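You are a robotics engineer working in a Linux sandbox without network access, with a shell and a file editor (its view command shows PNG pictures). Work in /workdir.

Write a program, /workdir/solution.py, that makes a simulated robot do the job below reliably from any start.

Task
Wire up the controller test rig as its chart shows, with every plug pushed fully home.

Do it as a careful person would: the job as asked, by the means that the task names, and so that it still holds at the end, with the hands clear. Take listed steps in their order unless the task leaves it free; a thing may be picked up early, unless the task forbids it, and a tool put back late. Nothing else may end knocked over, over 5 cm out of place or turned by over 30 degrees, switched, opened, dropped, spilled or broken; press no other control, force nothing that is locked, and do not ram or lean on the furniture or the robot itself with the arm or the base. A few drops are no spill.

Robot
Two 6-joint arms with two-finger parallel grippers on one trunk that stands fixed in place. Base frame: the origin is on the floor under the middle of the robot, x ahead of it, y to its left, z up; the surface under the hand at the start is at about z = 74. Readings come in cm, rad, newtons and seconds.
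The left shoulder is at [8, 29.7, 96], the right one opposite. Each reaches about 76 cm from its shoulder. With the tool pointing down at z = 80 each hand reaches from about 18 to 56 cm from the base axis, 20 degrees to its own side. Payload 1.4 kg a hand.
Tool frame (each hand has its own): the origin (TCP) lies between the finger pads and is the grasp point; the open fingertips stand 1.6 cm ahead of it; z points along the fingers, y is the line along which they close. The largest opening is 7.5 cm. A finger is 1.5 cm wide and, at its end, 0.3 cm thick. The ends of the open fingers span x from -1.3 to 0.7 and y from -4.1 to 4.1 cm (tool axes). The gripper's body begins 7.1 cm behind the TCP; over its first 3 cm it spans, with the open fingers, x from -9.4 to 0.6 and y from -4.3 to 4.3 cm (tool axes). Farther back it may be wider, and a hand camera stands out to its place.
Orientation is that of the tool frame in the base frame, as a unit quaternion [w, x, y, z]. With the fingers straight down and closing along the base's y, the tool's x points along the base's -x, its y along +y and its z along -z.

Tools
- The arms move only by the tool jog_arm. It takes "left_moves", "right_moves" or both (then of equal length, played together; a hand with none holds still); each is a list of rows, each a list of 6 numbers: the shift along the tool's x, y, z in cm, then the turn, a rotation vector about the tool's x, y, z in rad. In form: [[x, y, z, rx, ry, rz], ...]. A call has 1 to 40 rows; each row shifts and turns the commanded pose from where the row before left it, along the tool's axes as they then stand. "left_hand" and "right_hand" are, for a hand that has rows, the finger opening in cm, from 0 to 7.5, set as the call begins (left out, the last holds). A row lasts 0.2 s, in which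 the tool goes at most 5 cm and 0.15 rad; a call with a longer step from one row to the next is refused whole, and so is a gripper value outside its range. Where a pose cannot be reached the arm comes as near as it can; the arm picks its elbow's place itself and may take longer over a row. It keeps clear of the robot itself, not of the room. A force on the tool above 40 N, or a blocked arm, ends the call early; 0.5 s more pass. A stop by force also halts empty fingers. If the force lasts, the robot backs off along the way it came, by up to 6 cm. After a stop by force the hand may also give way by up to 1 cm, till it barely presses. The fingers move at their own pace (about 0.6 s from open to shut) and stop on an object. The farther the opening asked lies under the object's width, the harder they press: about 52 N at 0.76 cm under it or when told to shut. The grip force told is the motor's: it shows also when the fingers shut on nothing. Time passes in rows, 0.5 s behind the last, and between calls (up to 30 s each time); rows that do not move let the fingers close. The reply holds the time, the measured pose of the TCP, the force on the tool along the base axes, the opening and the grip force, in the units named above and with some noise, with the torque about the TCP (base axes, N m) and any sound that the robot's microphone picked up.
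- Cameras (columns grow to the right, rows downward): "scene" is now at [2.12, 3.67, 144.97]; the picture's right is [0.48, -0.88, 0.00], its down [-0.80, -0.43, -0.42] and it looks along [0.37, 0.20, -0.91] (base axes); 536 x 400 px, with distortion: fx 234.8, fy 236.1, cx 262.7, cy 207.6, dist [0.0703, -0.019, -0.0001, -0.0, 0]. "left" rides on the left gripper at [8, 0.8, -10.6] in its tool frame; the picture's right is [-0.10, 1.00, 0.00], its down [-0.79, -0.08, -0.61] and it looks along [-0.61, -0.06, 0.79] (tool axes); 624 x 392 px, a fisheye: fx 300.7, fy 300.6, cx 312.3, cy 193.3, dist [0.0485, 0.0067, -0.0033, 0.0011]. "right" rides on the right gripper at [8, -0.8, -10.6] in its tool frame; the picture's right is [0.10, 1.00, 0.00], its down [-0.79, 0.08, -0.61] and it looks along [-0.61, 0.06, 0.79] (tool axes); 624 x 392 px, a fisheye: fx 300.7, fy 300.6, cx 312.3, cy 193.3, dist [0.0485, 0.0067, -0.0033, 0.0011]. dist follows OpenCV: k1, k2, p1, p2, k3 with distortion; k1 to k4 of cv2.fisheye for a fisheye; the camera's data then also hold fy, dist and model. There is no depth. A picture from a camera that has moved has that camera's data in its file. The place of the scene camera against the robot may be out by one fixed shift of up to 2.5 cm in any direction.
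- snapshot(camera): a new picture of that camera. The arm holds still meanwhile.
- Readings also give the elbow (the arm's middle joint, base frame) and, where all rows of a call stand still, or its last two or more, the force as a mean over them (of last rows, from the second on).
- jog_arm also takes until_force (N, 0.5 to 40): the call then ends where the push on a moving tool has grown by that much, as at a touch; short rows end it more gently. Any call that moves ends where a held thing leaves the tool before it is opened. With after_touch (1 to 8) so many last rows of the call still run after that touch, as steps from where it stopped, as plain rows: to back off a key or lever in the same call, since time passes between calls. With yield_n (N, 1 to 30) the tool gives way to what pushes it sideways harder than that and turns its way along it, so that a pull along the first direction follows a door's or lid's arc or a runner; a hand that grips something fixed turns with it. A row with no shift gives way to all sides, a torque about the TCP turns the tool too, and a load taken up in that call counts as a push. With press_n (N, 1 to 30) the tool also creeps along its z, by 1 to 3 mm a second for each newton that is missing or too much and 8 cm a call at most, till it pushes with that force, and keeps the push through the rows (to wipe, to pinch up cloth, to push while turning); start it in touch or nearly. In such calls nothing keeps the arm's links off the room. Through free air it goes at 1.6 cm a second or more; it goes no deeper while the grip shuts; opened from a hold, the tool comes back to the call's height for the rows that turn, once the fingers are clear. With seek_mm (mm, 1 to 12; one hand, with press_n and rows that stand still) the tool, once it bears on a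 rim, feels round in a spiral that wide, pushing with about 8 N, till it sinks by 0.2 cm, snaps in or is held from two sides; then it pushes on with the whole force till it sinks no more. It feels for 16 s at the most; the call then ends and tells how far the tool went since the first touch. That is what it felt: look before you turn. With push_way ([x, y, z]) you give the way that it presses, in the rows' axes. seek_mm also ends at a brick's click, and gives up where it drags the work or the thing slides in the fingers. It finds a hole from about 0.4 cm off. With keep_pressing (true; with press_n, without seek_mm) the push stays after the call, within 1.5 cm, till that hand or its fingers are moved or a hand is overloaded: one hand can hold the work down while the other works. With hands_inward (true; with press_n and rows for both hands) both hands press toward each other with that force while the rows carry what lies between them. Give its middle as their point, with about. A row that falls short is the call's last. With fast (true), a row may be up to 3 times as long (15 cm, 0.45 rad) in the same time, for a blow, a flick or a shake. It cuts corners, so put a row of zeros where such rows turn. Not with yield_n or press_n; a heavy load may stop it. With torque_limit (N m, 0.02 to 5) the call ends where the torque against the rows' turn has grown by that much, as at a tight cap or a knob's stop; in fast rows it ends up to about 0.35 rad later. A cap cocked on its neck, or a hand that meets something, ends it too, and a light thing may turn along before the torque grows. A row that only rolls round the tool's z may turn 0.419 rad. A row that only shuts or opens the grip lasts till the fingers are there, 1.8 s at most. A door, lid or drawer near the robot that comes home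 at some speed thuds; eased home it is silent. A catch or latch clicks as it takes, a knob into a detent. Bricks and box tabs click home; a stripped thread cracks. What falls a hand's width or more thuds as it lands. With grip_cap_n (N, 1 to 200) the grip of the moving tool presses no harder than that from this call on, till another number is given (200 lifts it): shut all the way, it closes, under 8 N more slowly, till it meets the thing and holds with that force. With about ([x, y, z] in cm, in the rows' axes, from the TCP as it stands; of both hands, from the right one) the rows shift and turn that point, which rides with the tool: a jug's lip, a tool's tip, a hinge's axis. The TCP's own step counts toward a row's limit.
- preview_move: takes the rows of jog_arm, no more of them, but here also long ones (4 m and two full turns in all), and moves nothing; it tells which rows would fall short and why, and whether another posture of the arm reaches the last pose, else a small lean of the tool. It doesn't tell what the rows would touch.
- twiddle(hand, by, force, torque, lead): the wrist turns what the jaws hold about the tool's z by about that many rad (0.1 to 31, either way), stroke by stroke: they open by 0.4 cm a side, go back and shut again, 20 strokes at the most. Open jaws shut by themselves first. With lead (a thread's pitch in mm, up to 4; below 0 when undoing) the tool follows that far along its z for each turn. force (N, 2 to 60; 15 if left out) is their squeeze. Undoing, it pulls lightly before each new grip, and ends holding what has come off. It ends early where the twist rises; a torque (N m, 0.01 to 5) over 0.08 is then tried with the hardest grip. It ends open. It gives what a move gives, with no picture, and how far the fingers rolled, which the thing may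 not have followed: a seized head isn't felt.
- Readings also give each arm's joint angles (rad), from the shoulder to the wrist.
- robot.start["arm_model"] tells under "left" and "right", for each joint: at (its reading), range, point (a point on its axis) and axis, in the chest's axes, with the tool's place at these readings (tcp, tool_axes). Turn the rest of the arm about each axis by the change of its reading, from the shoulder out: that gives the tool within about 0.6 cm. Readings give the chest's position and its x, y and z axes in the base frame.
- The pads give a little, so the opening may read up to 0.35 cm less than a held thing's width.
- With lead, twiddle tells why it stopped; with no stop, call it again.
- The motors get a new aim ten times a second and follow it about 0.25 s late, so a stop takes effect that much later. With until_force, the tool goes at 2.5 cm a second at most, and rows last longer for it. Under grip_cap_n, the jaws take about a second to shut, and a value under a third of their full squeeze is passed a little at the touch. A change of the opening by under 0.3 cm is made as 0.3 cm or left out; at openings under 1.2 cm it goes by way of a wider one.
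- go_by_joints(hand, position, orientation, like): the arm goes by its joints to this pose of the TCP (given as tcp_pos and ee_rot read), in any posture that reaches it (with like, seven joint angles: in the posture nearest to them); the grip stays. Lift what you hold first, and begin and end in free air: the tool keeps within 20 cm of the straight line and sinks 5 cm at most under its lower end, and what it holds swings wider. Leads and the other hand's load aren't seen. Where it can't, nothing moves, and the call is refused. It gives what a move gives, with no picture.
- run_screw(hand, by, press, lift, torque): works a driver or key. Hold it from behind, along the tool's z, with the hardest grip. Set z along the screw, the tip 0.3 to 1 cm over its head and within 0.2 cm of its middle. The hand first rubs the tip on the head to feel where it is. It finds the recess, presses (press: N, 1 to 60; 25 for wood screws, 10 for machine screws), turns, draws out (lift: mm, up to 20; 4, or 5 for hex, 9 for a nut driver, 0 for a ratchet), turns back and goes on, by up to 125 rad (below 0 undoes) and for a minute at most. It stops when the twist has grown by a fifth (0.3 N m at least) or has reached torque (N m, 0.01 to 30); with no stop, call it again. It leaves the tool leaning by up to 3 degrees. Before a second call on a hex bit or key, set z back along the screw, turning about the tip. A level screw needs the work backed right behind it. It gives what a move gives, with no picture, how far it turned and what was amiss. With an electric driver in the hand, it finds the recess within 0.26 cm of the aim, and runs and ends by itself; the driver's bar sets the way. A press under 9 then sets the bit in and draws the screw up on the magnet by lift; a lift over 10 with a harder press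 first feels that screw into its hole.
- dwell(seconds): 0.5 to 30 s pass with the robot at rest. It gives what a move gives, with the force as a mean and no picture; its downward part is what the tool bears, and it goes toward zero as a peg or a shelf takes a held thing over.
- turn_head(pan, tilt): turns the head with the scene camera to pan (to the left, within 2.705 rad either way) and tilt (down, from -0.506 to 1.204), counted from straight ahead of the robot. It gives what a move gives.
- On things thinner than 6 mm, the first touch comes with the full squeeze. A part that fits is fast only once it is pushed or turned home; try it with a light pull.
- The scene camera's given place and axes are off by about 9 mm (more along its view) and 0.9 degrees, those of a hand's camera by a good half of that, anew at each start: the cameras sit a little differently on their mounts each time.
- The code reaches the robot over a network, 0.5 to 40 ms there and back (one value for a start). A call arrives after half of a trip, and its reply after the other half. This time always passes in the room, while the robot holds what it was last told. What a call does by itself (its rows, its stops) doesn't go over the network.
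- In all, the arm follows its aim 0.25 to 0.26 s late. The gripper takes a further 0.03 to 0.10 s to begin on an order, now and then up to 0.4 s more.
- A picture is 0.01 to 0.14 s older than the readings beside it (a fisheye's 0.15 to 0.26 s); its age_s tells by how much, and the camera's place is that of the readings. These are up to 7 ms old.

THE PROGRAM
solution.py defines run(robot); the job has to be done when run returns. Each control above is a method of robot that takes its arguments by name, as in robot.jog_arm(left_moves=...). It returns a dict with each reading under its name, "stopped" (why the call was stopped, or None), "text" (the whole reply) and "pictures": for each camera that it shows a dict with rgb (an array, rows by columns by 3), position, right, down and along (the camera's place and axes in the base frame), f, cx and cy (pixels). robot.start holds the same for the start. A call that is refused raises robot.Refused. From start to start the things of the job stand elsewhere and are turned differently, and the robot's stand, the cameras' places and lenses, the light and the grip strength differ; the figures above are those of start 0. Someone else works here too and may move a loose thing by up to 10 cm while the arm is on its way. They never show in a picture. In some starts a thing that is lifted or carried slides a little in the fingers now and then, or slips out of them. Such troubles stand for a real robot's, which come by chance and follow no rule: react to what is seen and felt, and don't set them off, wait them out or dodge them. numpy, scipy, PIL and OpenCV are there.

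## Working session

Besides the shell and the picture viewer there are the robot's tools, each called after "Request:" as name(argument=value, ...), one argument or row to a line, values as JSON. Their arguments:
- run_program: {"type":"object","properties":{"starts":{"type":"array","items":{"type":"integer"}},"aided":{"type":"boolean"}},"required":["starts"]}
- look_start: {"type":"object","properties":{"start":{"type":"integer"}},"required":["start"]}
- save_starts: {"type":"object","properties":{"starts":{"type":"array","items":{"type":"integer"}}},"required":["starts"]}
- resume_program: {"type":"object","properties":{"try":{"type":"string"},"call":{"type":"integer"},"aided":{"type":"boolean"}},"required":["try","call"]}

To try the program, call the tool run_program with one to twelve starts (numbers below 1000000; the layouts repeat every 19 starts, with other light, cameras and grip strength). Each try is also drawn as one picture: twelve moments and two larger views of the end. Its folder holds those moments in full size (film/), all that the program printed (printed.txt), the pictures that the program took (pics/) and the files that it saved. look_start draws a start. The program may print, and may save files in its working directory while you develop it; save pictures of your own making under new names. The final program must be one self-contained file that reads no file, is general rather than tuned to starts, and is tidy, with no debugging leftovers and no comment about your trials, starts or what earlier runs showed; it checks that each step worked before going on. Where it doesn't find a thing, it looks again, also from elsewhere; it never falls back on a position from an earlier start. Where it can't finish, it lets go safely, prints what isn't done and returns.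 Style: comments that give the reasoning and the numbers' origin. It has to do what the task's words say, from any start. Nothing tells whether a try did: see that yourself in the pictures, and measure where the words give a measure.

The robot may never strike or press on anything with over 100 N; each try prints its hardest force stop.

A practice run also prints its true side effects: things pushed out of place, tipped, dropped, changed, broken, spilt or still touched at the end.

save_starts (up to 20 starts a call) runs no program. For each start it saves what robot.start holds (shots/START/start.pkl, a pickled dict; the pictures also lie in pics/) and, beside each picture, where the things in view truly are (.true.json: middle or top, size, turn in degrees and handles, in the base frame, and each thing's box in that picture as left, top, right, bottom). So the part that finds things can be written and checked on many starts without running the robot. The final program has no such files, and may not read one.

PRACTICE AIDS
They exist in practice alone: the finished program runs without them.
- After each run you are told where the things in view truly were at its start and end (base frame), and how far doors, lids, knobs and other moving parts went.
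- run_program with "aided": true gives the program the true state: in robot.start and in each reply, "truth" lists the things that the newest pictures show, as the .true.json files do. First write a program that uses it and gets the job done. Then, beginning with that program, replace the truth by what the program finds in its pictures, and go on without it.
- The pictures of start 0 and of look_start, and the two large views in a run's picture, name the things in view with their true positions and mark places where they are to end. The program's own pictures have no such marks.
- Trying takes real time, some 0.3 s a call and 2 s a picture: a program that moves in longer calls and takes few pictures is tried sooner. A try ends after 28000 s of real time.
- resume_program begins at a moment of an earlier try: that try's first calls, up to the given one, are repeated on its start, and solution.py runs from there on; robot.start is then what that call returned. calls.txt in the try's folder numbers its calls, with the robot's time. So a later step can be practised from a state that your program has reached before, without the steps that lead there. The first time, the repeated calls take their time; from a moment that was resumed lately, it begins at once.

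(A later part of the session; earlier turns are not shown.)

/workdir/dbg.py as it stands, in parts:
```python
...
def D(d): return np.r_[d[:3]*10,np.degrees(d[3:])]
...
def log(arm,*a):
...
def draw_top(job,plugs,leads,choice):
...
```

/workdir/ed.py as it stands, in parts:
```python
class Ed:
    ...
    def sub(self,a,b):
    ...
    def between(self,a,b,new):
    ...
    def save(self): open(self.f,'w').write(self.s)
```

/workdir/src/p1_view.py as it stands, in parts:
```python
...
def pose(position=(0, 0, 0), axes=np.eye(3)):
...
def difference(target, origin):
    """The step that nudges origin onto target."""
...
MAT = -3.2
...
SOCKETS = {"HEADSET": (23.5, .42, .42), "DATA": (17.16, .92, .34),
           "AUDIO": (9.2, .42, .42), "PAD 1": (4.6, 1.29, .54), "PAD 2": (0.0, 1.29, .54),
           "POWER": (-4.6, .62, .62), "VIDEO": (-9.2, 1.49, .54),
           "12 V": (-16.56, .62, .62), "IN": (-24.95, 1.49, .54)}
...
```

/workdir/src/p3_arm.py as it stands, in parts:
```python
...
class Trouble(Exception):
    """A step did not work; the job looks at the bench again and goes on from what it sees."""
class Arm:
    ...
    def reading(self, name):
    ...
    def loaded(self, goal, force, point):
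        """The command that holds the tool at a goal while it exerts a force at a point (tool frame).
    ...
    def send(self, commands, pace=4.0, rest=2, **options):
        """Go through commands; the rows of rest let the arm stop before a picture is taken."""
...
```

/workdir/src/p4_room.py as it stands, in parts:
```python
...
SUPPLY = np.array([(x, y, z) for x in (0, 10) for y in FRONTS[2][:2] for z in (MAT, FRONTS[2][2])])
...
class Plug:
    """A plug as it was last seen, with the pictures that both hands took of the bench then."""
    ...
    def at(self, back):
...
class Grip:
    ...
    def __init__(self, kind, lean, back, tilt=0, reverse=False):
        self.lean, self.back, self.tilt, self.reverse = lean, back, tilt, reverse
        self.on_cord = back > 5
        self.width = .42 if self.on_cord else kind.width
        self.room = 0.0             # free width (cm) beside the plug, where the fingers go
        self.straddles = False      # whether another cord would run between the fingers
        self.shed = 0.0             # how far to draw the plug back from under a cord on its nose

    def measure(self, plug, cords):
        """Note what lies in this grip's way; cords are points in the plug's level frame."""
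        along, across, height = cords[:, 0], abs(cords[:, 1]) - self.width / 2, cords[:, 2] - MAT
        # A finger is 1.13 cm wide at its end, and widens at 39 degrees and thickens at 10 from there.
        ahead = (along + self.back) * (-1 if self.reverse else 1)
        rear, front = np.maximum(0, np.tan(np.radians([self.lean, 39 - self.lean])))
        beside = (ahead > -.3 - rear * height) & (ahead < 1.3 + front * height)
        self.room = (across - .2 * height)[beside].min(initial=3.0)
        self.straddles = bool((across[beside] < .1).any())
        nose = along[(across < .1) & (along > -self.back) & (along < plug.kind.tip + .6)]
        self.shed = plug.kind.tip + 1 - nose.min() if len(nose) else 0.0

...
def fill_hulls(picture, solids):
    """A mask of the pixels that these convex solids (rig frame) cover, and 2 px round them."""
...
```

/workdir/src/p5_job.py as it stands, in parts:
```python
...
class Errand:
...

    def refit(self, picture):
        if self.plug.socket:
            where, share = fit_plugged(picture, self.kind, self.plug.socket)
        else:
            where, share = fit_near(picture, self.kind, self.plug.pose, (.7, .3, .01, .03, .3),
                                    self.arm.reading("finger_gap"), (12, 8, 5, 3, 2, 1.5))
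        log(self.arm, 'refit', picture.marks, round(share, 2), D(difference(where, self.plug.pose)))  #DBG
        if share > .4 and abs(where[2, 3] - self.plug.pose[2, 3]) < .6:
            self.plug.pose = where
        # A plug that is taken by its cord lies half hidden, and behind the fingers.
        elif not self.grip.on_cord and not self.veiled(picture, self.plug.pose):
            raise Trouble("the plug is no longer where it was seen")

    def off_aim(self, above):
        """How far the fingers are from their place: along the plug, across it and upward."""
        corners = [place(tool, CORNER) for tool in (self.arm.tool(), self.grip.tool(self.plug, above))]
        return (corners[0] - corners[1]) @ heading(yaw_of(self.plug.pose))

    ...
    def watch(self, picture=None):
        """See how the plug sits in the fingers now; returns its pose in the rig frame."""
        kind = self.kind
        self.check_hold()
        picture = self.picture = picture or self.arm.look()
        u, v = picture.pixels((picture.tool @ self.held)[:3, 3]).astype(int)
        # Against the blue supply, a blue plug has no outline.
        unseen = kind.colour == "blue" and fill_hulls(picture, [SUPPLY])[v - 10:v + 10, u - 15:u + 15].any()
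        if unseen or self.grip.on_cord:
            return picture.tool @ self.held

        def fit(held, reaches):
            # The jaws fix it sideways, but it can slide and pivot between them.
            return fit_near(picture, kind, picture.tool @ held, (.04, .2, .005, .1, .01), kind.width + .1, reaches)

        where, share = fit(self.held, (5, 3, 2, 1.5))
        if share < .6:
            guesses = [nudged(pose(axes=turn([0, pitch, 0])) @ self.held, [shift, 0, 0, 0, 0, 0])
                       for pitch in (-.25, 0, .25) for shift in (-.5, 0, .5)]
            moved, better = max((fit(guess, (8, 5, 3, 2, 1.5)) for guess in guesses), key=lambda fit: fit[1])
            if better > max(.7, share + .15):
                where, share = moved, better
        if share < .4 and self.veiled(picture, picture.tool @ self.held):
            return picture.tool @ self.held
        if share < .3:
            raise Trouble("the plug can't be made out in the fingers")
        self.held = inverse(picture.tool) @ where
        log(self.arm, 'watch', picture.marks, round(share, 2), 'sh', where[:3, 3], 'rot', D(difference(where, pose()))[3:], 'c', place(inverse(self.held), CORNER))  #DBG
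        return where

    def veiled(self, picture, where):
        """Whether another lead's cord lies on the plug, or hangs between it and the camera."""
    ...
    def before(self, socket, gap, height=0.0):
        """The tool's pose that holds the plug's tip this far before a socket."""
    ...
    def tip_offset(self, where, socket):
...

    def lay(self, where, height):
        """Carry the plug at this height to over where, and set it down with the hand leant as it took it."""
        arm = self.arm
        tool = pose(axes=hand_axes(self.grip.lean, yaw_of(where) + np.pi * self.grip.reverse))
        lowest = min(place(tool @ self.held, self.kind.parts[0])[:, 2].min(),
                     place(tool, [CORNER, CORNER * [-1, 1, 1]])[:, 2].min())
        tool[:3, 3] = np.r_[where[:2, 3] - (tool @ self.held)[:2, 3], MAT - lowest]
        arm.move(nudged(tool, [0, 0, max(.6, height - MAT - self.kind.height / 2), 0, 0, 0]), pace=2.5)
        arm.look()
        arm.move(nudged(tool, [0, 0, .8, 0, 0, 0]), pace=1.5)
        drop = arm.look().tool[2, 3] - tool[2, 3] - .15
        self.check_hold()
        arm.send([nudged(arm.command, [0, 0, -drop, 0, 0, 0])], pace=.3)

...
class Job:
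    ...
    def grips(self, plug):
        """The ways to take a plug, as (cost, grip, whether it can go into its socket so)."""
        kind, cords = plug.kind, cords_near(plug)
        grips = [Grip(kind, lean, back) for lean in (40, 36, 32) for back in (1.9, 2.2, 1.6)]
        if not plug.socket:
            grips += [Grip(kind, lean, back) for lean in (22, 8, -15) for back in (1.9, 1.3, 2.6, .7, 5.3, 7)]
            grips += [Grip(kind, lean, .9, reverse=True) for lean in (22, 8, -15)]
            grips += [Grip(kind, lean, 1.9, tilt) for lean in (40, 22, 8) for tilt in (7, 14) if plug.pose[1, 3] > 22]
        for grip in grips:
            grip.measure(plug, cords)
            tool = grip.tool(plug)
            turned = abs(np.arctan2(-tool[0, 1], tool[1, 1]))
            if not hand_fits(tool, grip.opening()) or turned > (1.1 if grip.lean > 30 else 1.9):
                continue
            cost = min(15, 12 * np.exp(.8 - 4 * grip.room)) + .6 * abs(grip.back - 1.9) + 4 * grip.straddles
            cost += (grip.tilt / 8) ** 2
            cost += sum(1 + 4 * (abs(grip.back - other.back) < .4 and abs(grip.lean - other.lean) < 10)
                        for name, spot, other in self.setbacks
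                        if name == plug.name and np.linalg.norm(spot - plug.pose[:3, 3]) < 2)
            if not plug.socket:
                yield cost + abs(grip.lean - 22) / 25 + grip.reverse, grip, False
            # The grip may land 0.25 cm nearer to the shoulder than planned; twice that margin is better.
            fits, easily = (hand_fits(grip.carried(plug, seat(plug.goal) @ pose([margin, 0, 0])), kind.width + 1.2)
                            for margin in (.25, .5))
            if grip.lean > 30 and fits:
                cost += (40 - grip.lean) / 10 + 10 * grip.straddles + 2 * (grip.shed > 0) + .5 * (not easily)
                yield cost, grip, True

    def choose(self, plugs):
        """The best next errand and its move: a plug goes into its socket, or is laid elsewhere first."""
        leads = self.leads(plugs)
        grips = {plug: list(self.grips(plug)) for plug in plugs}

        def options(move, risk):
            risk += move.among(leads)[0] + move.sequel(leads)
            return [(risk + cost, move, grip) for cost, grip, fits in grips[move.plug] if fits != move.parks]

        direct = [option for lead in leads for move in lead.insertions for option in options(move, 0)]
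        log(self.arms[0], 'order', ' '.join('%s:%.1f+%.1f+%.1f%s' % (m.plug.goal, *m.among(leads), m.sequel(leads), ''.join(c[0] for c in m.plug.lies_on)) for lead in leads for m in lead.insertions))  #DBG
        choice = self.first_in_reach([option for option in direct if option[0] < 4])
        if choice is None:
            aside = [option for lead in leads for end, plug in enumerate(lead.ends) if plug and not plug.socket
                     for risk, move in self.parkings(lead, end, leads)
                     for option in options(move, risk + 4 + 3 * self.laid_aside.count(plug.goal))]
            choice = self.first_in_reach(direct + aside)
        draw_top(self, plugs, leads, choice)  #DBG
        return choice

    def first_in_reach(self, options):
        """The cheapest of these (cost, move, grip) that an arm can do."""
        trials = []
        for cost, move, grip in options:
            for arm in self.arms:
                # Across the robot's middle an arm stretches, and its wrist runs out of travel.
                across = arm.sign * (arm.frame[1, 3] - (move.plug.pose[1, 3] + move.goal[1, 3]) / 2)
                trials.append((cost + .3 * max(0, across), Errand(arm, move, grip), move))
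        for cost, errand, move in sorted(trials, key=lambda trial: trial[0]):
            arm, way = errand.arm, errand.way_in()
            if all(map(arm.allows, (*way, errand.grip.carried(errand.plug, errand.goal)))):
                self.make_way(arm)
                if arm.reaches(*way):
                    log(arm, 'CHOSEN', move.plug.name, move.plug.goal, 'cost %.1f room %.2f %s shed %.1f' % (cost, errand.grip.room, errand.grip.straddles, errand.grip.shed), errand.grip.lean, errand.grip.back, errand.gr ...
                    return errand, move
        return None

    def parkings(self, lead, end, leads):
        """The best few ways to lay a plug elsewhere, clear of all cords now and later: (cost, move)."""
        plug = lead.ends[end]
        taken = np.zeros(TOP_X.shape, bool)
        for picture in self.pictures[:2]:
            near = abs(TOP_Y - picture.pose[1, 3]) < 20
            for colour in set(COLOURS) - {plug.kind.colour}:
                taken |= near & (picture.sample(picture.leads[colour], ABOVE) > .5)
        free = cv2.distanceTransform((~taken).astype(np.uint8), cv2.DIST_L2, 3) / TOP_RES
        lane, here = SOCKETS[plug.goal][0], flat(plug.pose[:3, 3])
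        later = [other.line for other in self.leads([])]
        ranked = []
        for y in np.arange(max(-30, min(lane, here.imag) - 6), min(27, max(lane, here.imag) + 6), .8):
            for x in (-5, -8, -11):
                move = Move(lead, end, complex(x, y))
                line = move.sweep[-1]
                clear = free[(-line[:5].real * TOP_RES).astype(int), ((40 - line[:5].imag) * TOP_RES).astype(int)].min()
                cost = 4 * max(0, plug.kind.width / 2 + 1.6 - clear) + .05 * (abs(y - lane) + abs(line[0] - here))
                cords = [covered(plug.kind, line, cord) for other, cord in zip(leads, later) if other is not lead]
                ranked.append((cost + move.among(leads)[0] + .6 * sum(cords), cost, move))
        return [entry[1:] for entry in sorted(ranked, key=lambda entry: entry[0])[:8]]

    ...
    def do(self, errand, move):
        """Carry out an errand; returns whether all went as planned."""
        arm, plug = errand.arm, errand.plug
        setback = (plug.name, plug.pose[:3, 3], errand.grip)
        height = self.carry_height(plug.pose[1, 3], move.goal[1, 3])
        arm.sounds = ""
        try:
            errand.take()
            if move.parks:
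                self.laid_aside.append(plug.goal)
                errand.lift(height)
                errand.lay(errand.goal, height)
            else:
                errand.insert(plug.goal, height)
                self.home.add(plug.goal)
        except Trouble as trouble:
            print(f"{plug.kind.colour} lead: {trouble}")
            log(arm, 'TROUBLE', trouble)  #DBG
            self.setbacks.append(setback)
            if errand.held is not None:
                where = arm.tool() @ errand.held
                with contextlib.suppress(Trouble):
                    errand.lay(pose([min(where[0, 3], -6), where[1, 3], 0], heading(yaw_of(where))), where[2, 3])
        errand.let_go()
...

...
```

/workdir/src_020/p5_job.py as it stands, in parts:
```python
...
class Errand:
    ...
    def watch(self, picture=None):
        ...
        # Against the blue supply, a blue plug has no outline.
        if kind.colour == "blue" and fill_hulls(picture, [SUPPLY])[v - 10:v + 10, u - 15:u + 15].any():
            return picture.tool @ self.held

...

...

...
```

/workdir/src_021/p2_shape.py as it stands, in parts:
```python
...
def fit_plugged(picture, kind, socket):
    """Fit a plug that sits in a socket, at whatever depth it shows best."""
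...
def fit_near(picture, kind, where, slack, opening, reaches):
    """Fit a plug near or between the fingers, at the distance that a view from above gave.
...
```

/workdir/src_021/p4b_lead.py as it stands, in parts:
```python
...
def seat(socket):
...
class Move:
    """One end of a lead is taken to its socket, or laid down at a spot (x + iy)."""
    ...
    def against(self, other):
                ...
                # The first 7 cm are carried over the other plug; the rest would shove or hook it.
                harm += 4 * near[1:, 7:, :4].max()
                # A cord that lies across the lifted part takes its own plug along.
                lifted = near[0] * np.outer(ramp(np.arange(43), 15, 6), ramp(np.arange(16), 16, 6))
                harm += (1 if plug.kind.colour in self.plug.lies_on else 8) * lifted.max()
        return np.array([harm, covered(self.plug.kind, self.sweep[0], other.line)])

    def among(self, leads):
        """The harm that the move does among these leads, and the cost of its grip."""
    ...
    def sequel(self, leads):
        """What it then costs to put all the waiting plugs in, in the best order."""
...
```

View /workdir/v/a.png

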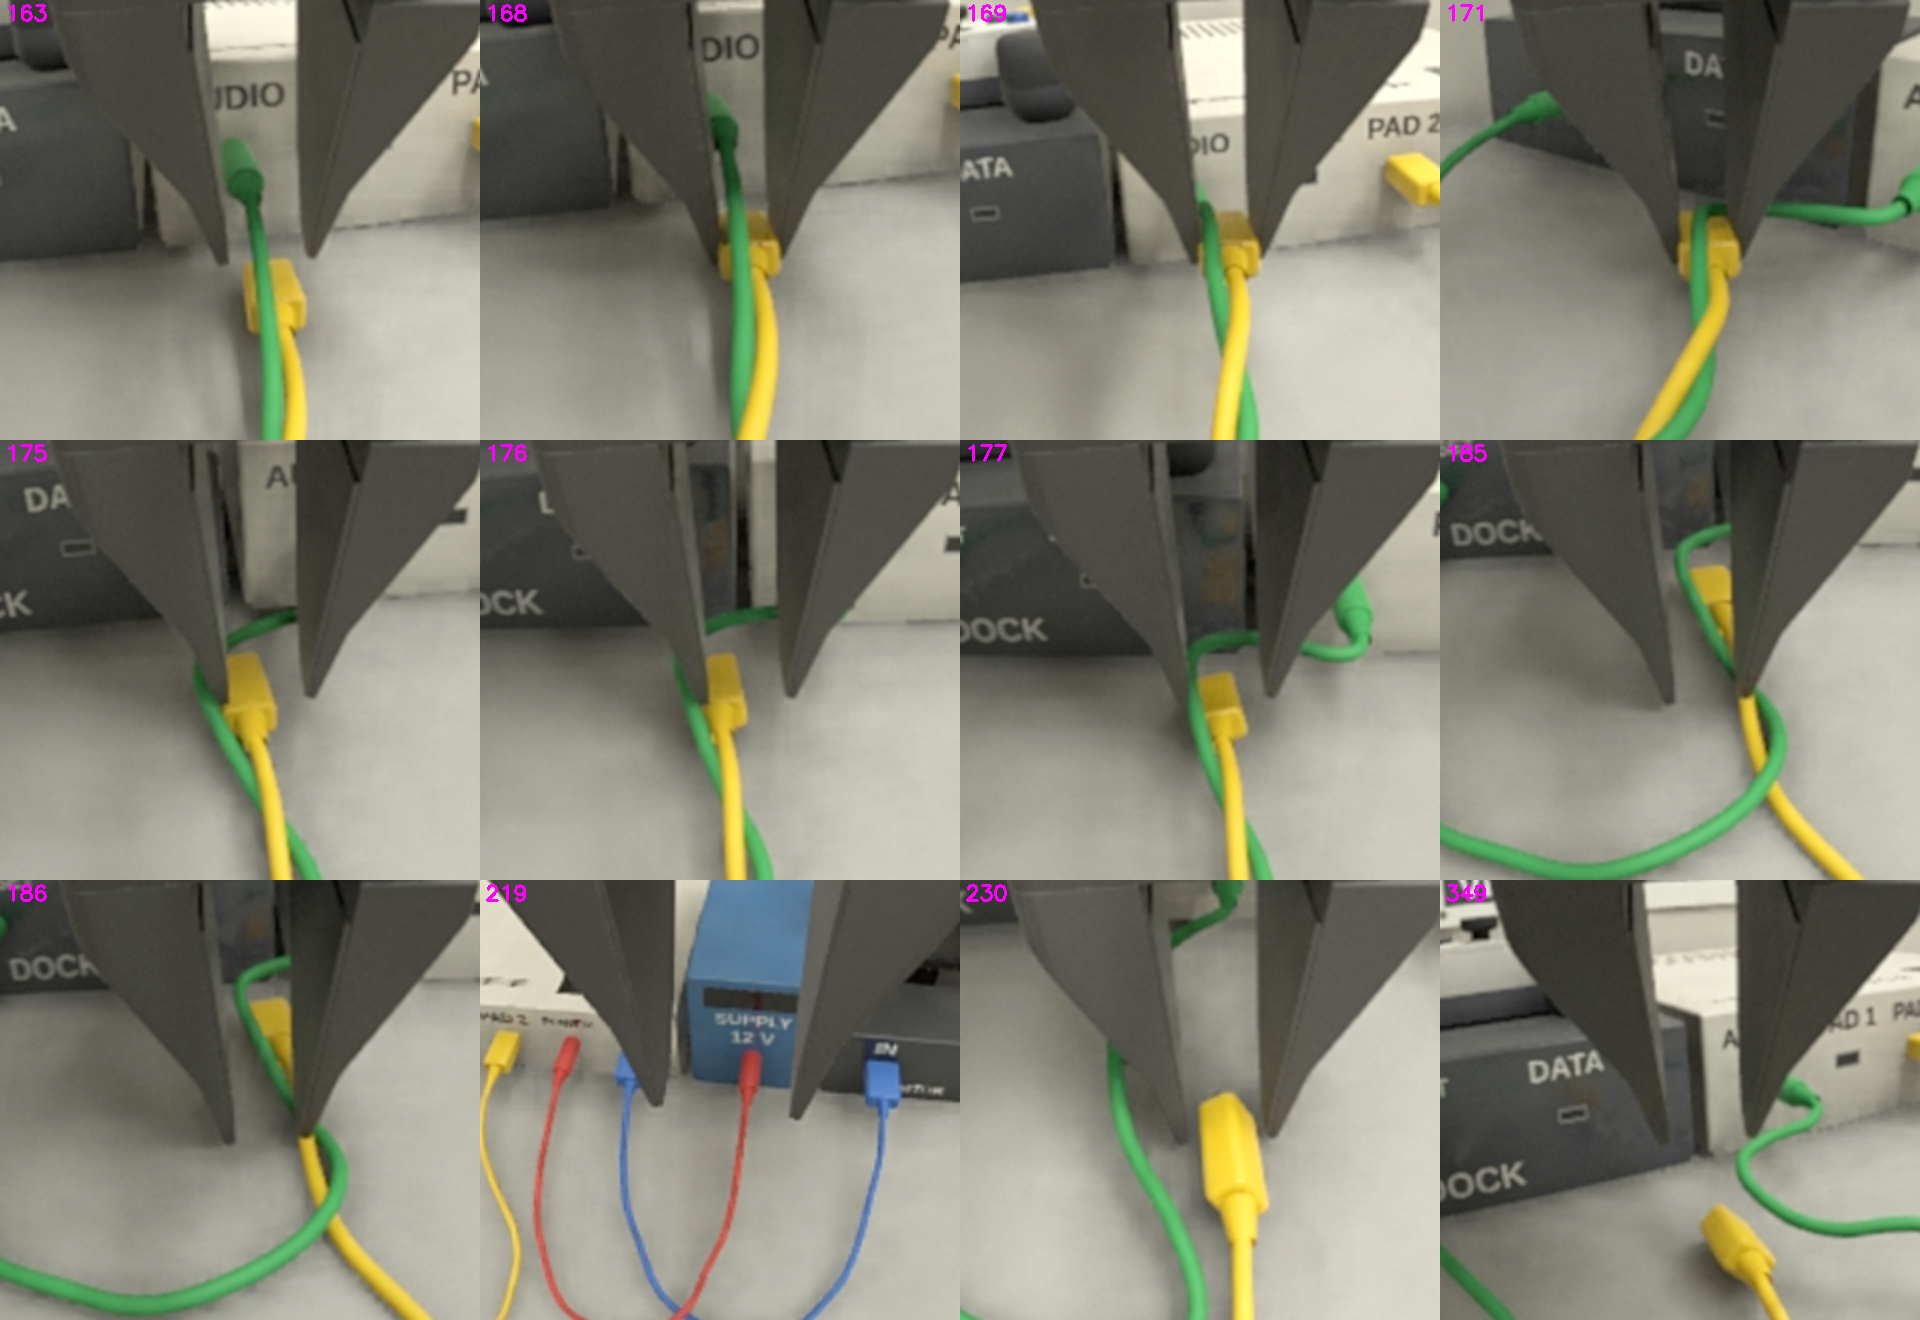

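```bash
cd /workdir && cp -r src src_026 && python - <<'E'
from ed import Ed
e=Ed('src/p4b_lead.py')
e.sub('''                harm += 4 * near[1:, 7:, :4].max()
''','''                harm += 4 * near[1:, 7:, :4].max()
                # A cord that runs under the other one and is carried over it winds round it.
                if self.plug.kind.colour in plug.lies_on:
                    harm += 6 * near[2:, :7, :8].max()
''')
e.save()
e=Ed('src/p4_room.py')
e.sub('''        self.on_cord = back > 5
        self.width = .42 if self.on_cord else kind.width
''','''        self.width = kind.width
''')
e.sub('''        along, across, height = cords[:, 0], abs(cords[:, 1]) - self.width / 2, cords[:, 2] - MAT
''','''        underside = plug.pose[2, 3] - plug.kind.height / 2
        along, across, height = (cords[cords[:, 2] > underside - .3] - [0, 0, underside]).T
        across = abs(across) - self.width / 2
''')
e.save()
e=Ed('src/p5_job.py')
e.between('''    def refit(self, picture):''','''    def off_aim(''','''    def refit(self, picture):
        if self.plug.socket:
            where, share = fit_plugged(picture, self.kind, self.plug.socket)
        else:
            # Most plugs lie flat; one that rests on a cord is raised and tilted.
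            for slack in ((.7, .3, .01, .03, .3), (.7, .6, .3, .2, .3)):
                where, share = fit_near(picture, self.kind, self.plug.pose, slack,
                                        self.arm.reading("finger_gap"), (12, 8, 5, 3, 2, 1.5))
                if share > .5:
                    break
        log(self.arm, 'refit', picture.marks, round(share, 2), D(difference(where, self.plug.pose)))  #DBG
        if share > .4 and abs(where[2, 3] - self.plug.pose[2, 3]) < .8:
            self.plug.pose = where
        elif not self.veiled(picture, self.plug.pose):
            raise Trouble("the plug is no longer where it was seen")

''')
e.sub('''        unseen = kind.colour == "blue" and fill_hulls(picture, [SUPPLY])[v - 10:v + 10, u - 15:u + 15].any()
        if unseen or self.grip.on_cord:
''','''        if kind.colour == "blue" and fill_hulls(picture, [SUPPLY])[v - 10:v + 10, u - 15:u + 15].any():
''')
e.sub("for back in (1.9, 1.3, 2.6, .7, 5.3, 7)]","for back in (1.9, 1.3, 2.6, .7)]")
e.sub('''            if not plug.socket:
                yield cost + abs(grip.lean - 22) / 25 + grip.reverse, grip, False
''','''            yield cost + abs(grip.lean - 22) / 25 + grip.reverse, grip, False
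''')
e.sub('''    def lay(self, where, height):''','''    def pull(self):
        """Draw the plug out of its socket with a growing force."""
        arm, socket = self.arm, self.plug.socket
        for force in (4, 8, 12, 16, 20, 24):
            goal = self.before(socket, .4 - self.kind.tip)
            arm.send([arm.loaded(goal, np.array([-force, 0, 0]), self.held[:3, 3])], pace=.6)
            depth = self.tip_offset(self.watch(), socket)[0]
            log(arm, 'pull', force, depth, arm.sounds, arm.reading('ft_force'))  #DBG
            if depth < self.kind.tip - .6:
                return arm.move(self.before(socket, 1.5), pace=1.0)
        raise Trouble(f"the plug did not come out of {socket}")

    def lay(self, where, height):''')
e.sub('''                self.laid_aside.append(plug.goal)
''','''                self.laid_aside.append(plug.goal)
                if plug.socket:
                    self.home.discard(plug.socket)
                    errand.pull()
''')
e.between('    def choose(self, plugs):','    def first_in_reach','''    def choose(self, plugs):
        """The best next errand and its move.

        A plug goes into its socket. If that is risky, one may be laid elsewhere first;
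        and if that is risky too, a plug whose cord hangs over a waiting one may come out again.
        """
        grips = functools.cache(lambda plug: list(self.grips(plug)))

        def offers(move, leads, risk):
            risk += move.among(leads)[0] + move.sequel(leads)
            # A cord that runs between the fingers goes along, and kinks from about 3 cm on.
            drag = 2 * max(0, abs(move.goal[1, 3] - move.plug.pose[1, 3]) - 3)
            return [(risk + cost + drag * grip.straddles, move, grip)
                    for cost, grip, fits in grips(move.plug) if fits != move.parks]

        def asides(plug, leads, risk):
            risk += 3 * self.laid_aside.count(plug.goal)
            return [offer for cost, move in self.parkings(plug, leads) for offer in offers(move, leads, risk + cost)]

        leads = self.leads(plugs)
        options = [offer for lead in leads for move in lead.insertions for offer in offers(move, leads, 0)]
        log(self.arms[0], 'order', ' '.join('%s:%.1f+%.1f+%.1f%s' % (m.plug.goal, *m.among(leads), m.sequel(leads), ''.join(c[0] for c in m.plug.lies_on)) for lead in leads for m in lead.insertions))  #DBG
        choice = self.first_in_reach(options, 4)
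        if choice is None:
            options += [offer for plug in plugs if not plug.socket for offer in asides(plug, leads, 4)]
            choice = self.first_in_reach(options, 12)
        if choice is None:
            for socket in self.home:
                cord = Plug(self.wiring[socket], seat(socket), plugs[0].pictures, socket) if plugs else None
                if any(abs(plug.at(1.5)[1] - SOCKETS[socket][0]) < 6 for plug in plugs):
                    options += asides(cord, self.leads(plugs + [cord]), 10)
            choice = self.first_in_reach(options, np.inf)
        draw_top(self, plugs, leads, choice)  #DBG
        return choice

''')
e.sub('''    def first_in_reach(self, options):
        """The cheapest of these (cost, move, grip) that an arm can do."""
        trials = []
        for cost, move, grip in options:
''','''    def first_in_reach(self, options, limit):
        """The cheapest of these (cost, move, grip) that an arm can do, if it costs less than limit."""
        trials = []
        for cost, move, grip in (option for option in options if option[0] < limit):
''')
e.sub('''    def parkings(self, lead, end, leads):''','''    def parkings(self, plug, leads):''')
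e.sub('''        plug = lead.ends[end]
        taken''','''        lead = next(lead for lead in leads if plug in lead.ends)
        span = 12 if plug.socket else 6
        taken''')
e.sub("max(-30, min(lane, here.imag) - 6), min(27, max(lane, here.imag) + 6), .8)","max(-30, min(lane, here.imag) - span), min(27, max(lane, here.imag) + span), .8)")
e.sub("move = Move(lead, end, complex(x, y))","move = Move(lead, lead.ends.index(plug), complex(x, y))")
e.save()
E
grep -n "on_cord" src/*.py; sed -n '1,3p;$p' runs/026_start28/calls.txt; awk '{print}' runs/026_start28/calls.txt | grep -nE "\b(43[5-9]|440|58[5-9]|59[01])\.[0-9]" | head -20; ls exp*.py t*.py
```

```text
1 1.2 s jog_arm
2 3.1 s jog_arm
3 4.7 s jog_arm
902 1380.2 s jog_arm
278:278 435.1 s jog_arm
279:279 436.4 s jog_arm
280:280 438.0 s jog_arm
281:281 440.2 s jog_arm
373:373 585.3 s jog_arm
374:374 586.3 s jog_arm
375:375 587.6 s jog_arm
376:376 589.2 s jog_arm
377:377 591.2 s jog_arm
exp.py
exp_head.py
t.py
t1.py
t10.py
t11.py
t12.py
t13.py
t14.py
t15.py
t16.py
t17.py
t18.py
t19.py
t2.py
t20.py
t21.py
t3.py
t4.py
t5.py
t6.py
t7.py
t8.py
t9.py
t_find.py
t_fing.py
t_loc.py
t_search.py
```

```bash
cd /workdir; ls; wc -l src/*.py; cat build.sh; cat exp_head.py 2>/dev/null
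```

```text
ba.pkl
ba.py
ba2.pkl
base0.py
brief.sh
build.sh
cam.py
dbg.py
ed.py
exp.py
exp_head.py
fitmarks.py
last.sh
lib.py
mont.py
ortho.npy
ortho.py
pics
plugba.py
runs
shots
sil.py
solution.py
src
src_015
src_020
src_021
src_026
start0
sub.py
t.py
t1.py
t10.py
t11.py
t12.py
t13.py
t14.py
t15.py
t16.py
t17.py
t18.py
t19.py
t2.py
t20.py
t21.py
t3.py
t4.py
t5.py
t6.py
t7.py
t8.py
t9.py
t_find.py
t_fing.py
t_loc.py
t_search.py
tops.sh
v
  295 src/p1_view.py
  244 src/p2_shape.py
   68 src/p2b_chart.py
  263 src/p3_arm.py
  134 src/p4_room.py
  142 src/p4b_lead.py
  573 src/p5_job.py
 1719 total
#!/bin/bash
cd /workdir
if [ "$1" = final ]; then cat src/p*.py | grep -v '#DBG' > solution.py; else cat src/p*.py dbg.py $1 > solution.py; fi
python -c "import ast;ast.parse(open('/workdir/solution.py').read())" && wc -l solution.py
np.set_printoptions(precision=2,suppress=True,linewidth=170)
import pickle
def D(d): return np.r_[d[:3]*10,np.degrees(d[3:])]
def setup(a):
    pics=[Picture(a.robot.start['pictures'][a.side])]
    y=22 if a.side=='left' else -6
    a.send(pose([34,y,93],hand_axes(35)),rest=3)
    p=a.snapshot();pics.append(p);n=search_front(p)
    assert n>=8
    a.frame=pose(p.pose[:3,3]-p.read[:3,3]);a.error=difference(p.pose@inverse(a.mount),a.frame@p.read@inverse(a.mount))
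    print('front',n,a.frame[:3,3],D(a.error))
    a.move(pose([-18,8 if a.side=='left' else -18,17],hand_axes(3)),rest=3)
    pics.append(a.snapshot())
    a.mount,q=find_mount(pics,a.mount,float(a.reading('finger_gap')));print('mount',q,D(difference(a.mount,a.given_mount)))
    p=a.look();print('marks',p.marks,D(a.error))
    return p
def grip_pose(W,back,lean,up):
    yaw=np.arctan2(W[1,0],W[0,0]);c=place(W,[-back,0,0]);c[2]=MAT+up
    return pose(c,hand_axes(lean,yaw))@pose(-CORNER)
def pick(a,kind,W,lean,back=1.8):
    a.move(grip_pose(W,back,lean,3.0),rest=3,opening=kind.width+1.8)
    for up in (3.0,1.6):
        p=a.look();W2,q=fit_lying(p,kind,W,(12,8,5,3,2,1.5));print('hover',p.marks,q,D(difference(W2,W)),D(difference(a.tool(),grip_pose(W2,back,lean,up))));W=W2
        if up==3.0:
            g=grip_pose(W,back,lean,1.6);a.move(g,rest=3)
    g=grip_pose(W,back,lean,-.15);e=difference(g,a.tool())
    st=a.send(nudged(a.command,e),pace=.4,rest=2,until_force=10);print('down',st,D(difference(a.tool(),g)),a.reading('ft_force'))
    p=a.look();W2,q=fit_lying(p,kind,W);print('at mat',p.marks,q,D(difference(W2,W)),'corner',place(a.tool(),CORNER)-[0,0,MAT])
    a.jog([STILL]*3,opening=0);print('gap',a.reading('finger_gap'),a.reading('grip_force'))
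    H=inverse(grip_pose(W,back,lean,0))@W
    H=inhand(a,kind,H,a.look())
    a.send(nudged(a.command,np.array([0,0,3.2,0,0,0])),pace=1.5,rest=2)
    return inhand(a,kind,H,a.look())
def inhand(a,kind,H,p):
    T=p.pose@inverse(a.mount)
    W,q=fit_outline(p,tint(p.rgb,kind.colour),kind.parts,kind.covers,T@H,[.5,.1,.3,.01,.15,.05])
    H2=inverse(T)@W
    print('  inhand',p.marks,round(q,2),D(difference(inverse(H)@H2,pose())),'corner in plug',place(inverse(H2),CORNER),'tip',place(W,[kind.tip,0,0]),'rot',np.degrees(Rotation.from_matrix(W[:3,:3]).as_rotvec()))
    return H2
def servo(a,kind,H,sock,d,n=4):
    for k in range(n):
        g=pose([-d-kind.tip,SOCKETS[sock][0],0])@inverse(H)
        e=difference(g,a.tool());print('servo',d,D(e))
        a.send(nudged(a.command,e),rest=3,pace=3)
        H=inhand(a,kind,H,a.look())
    return H
LOG=[]
_jog=Arm.jog
def jog(self,rows,opening=None,**o):
    r=_jog(self,rows,opening,**o)
    LOG.append(dict(side=self.side,command=self.command.copy(),read=self.read(),q=self.angles(),F=self.reading('ft_force'),M=self.reading('wrist_torque'),mean=self.reply.get(self.side+'_mean force'),n=len(rows),text=self.reply['text']))
    for l in self.reply['text'].split('\n'):
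        if 'sound' in l or 'click' in l or 'heard' in l: print('   >>',l,[k for k in self.reply if 'left' not in k and 'right' not in k])
    return r
Arm.jog=jog
def snapshot(self):
    r=self.robot.snapshot(camera=self.side);self.truth=r.get('truth');return Picture(r['pictures'][self.side])
Arm.snapshot=snapshot
```

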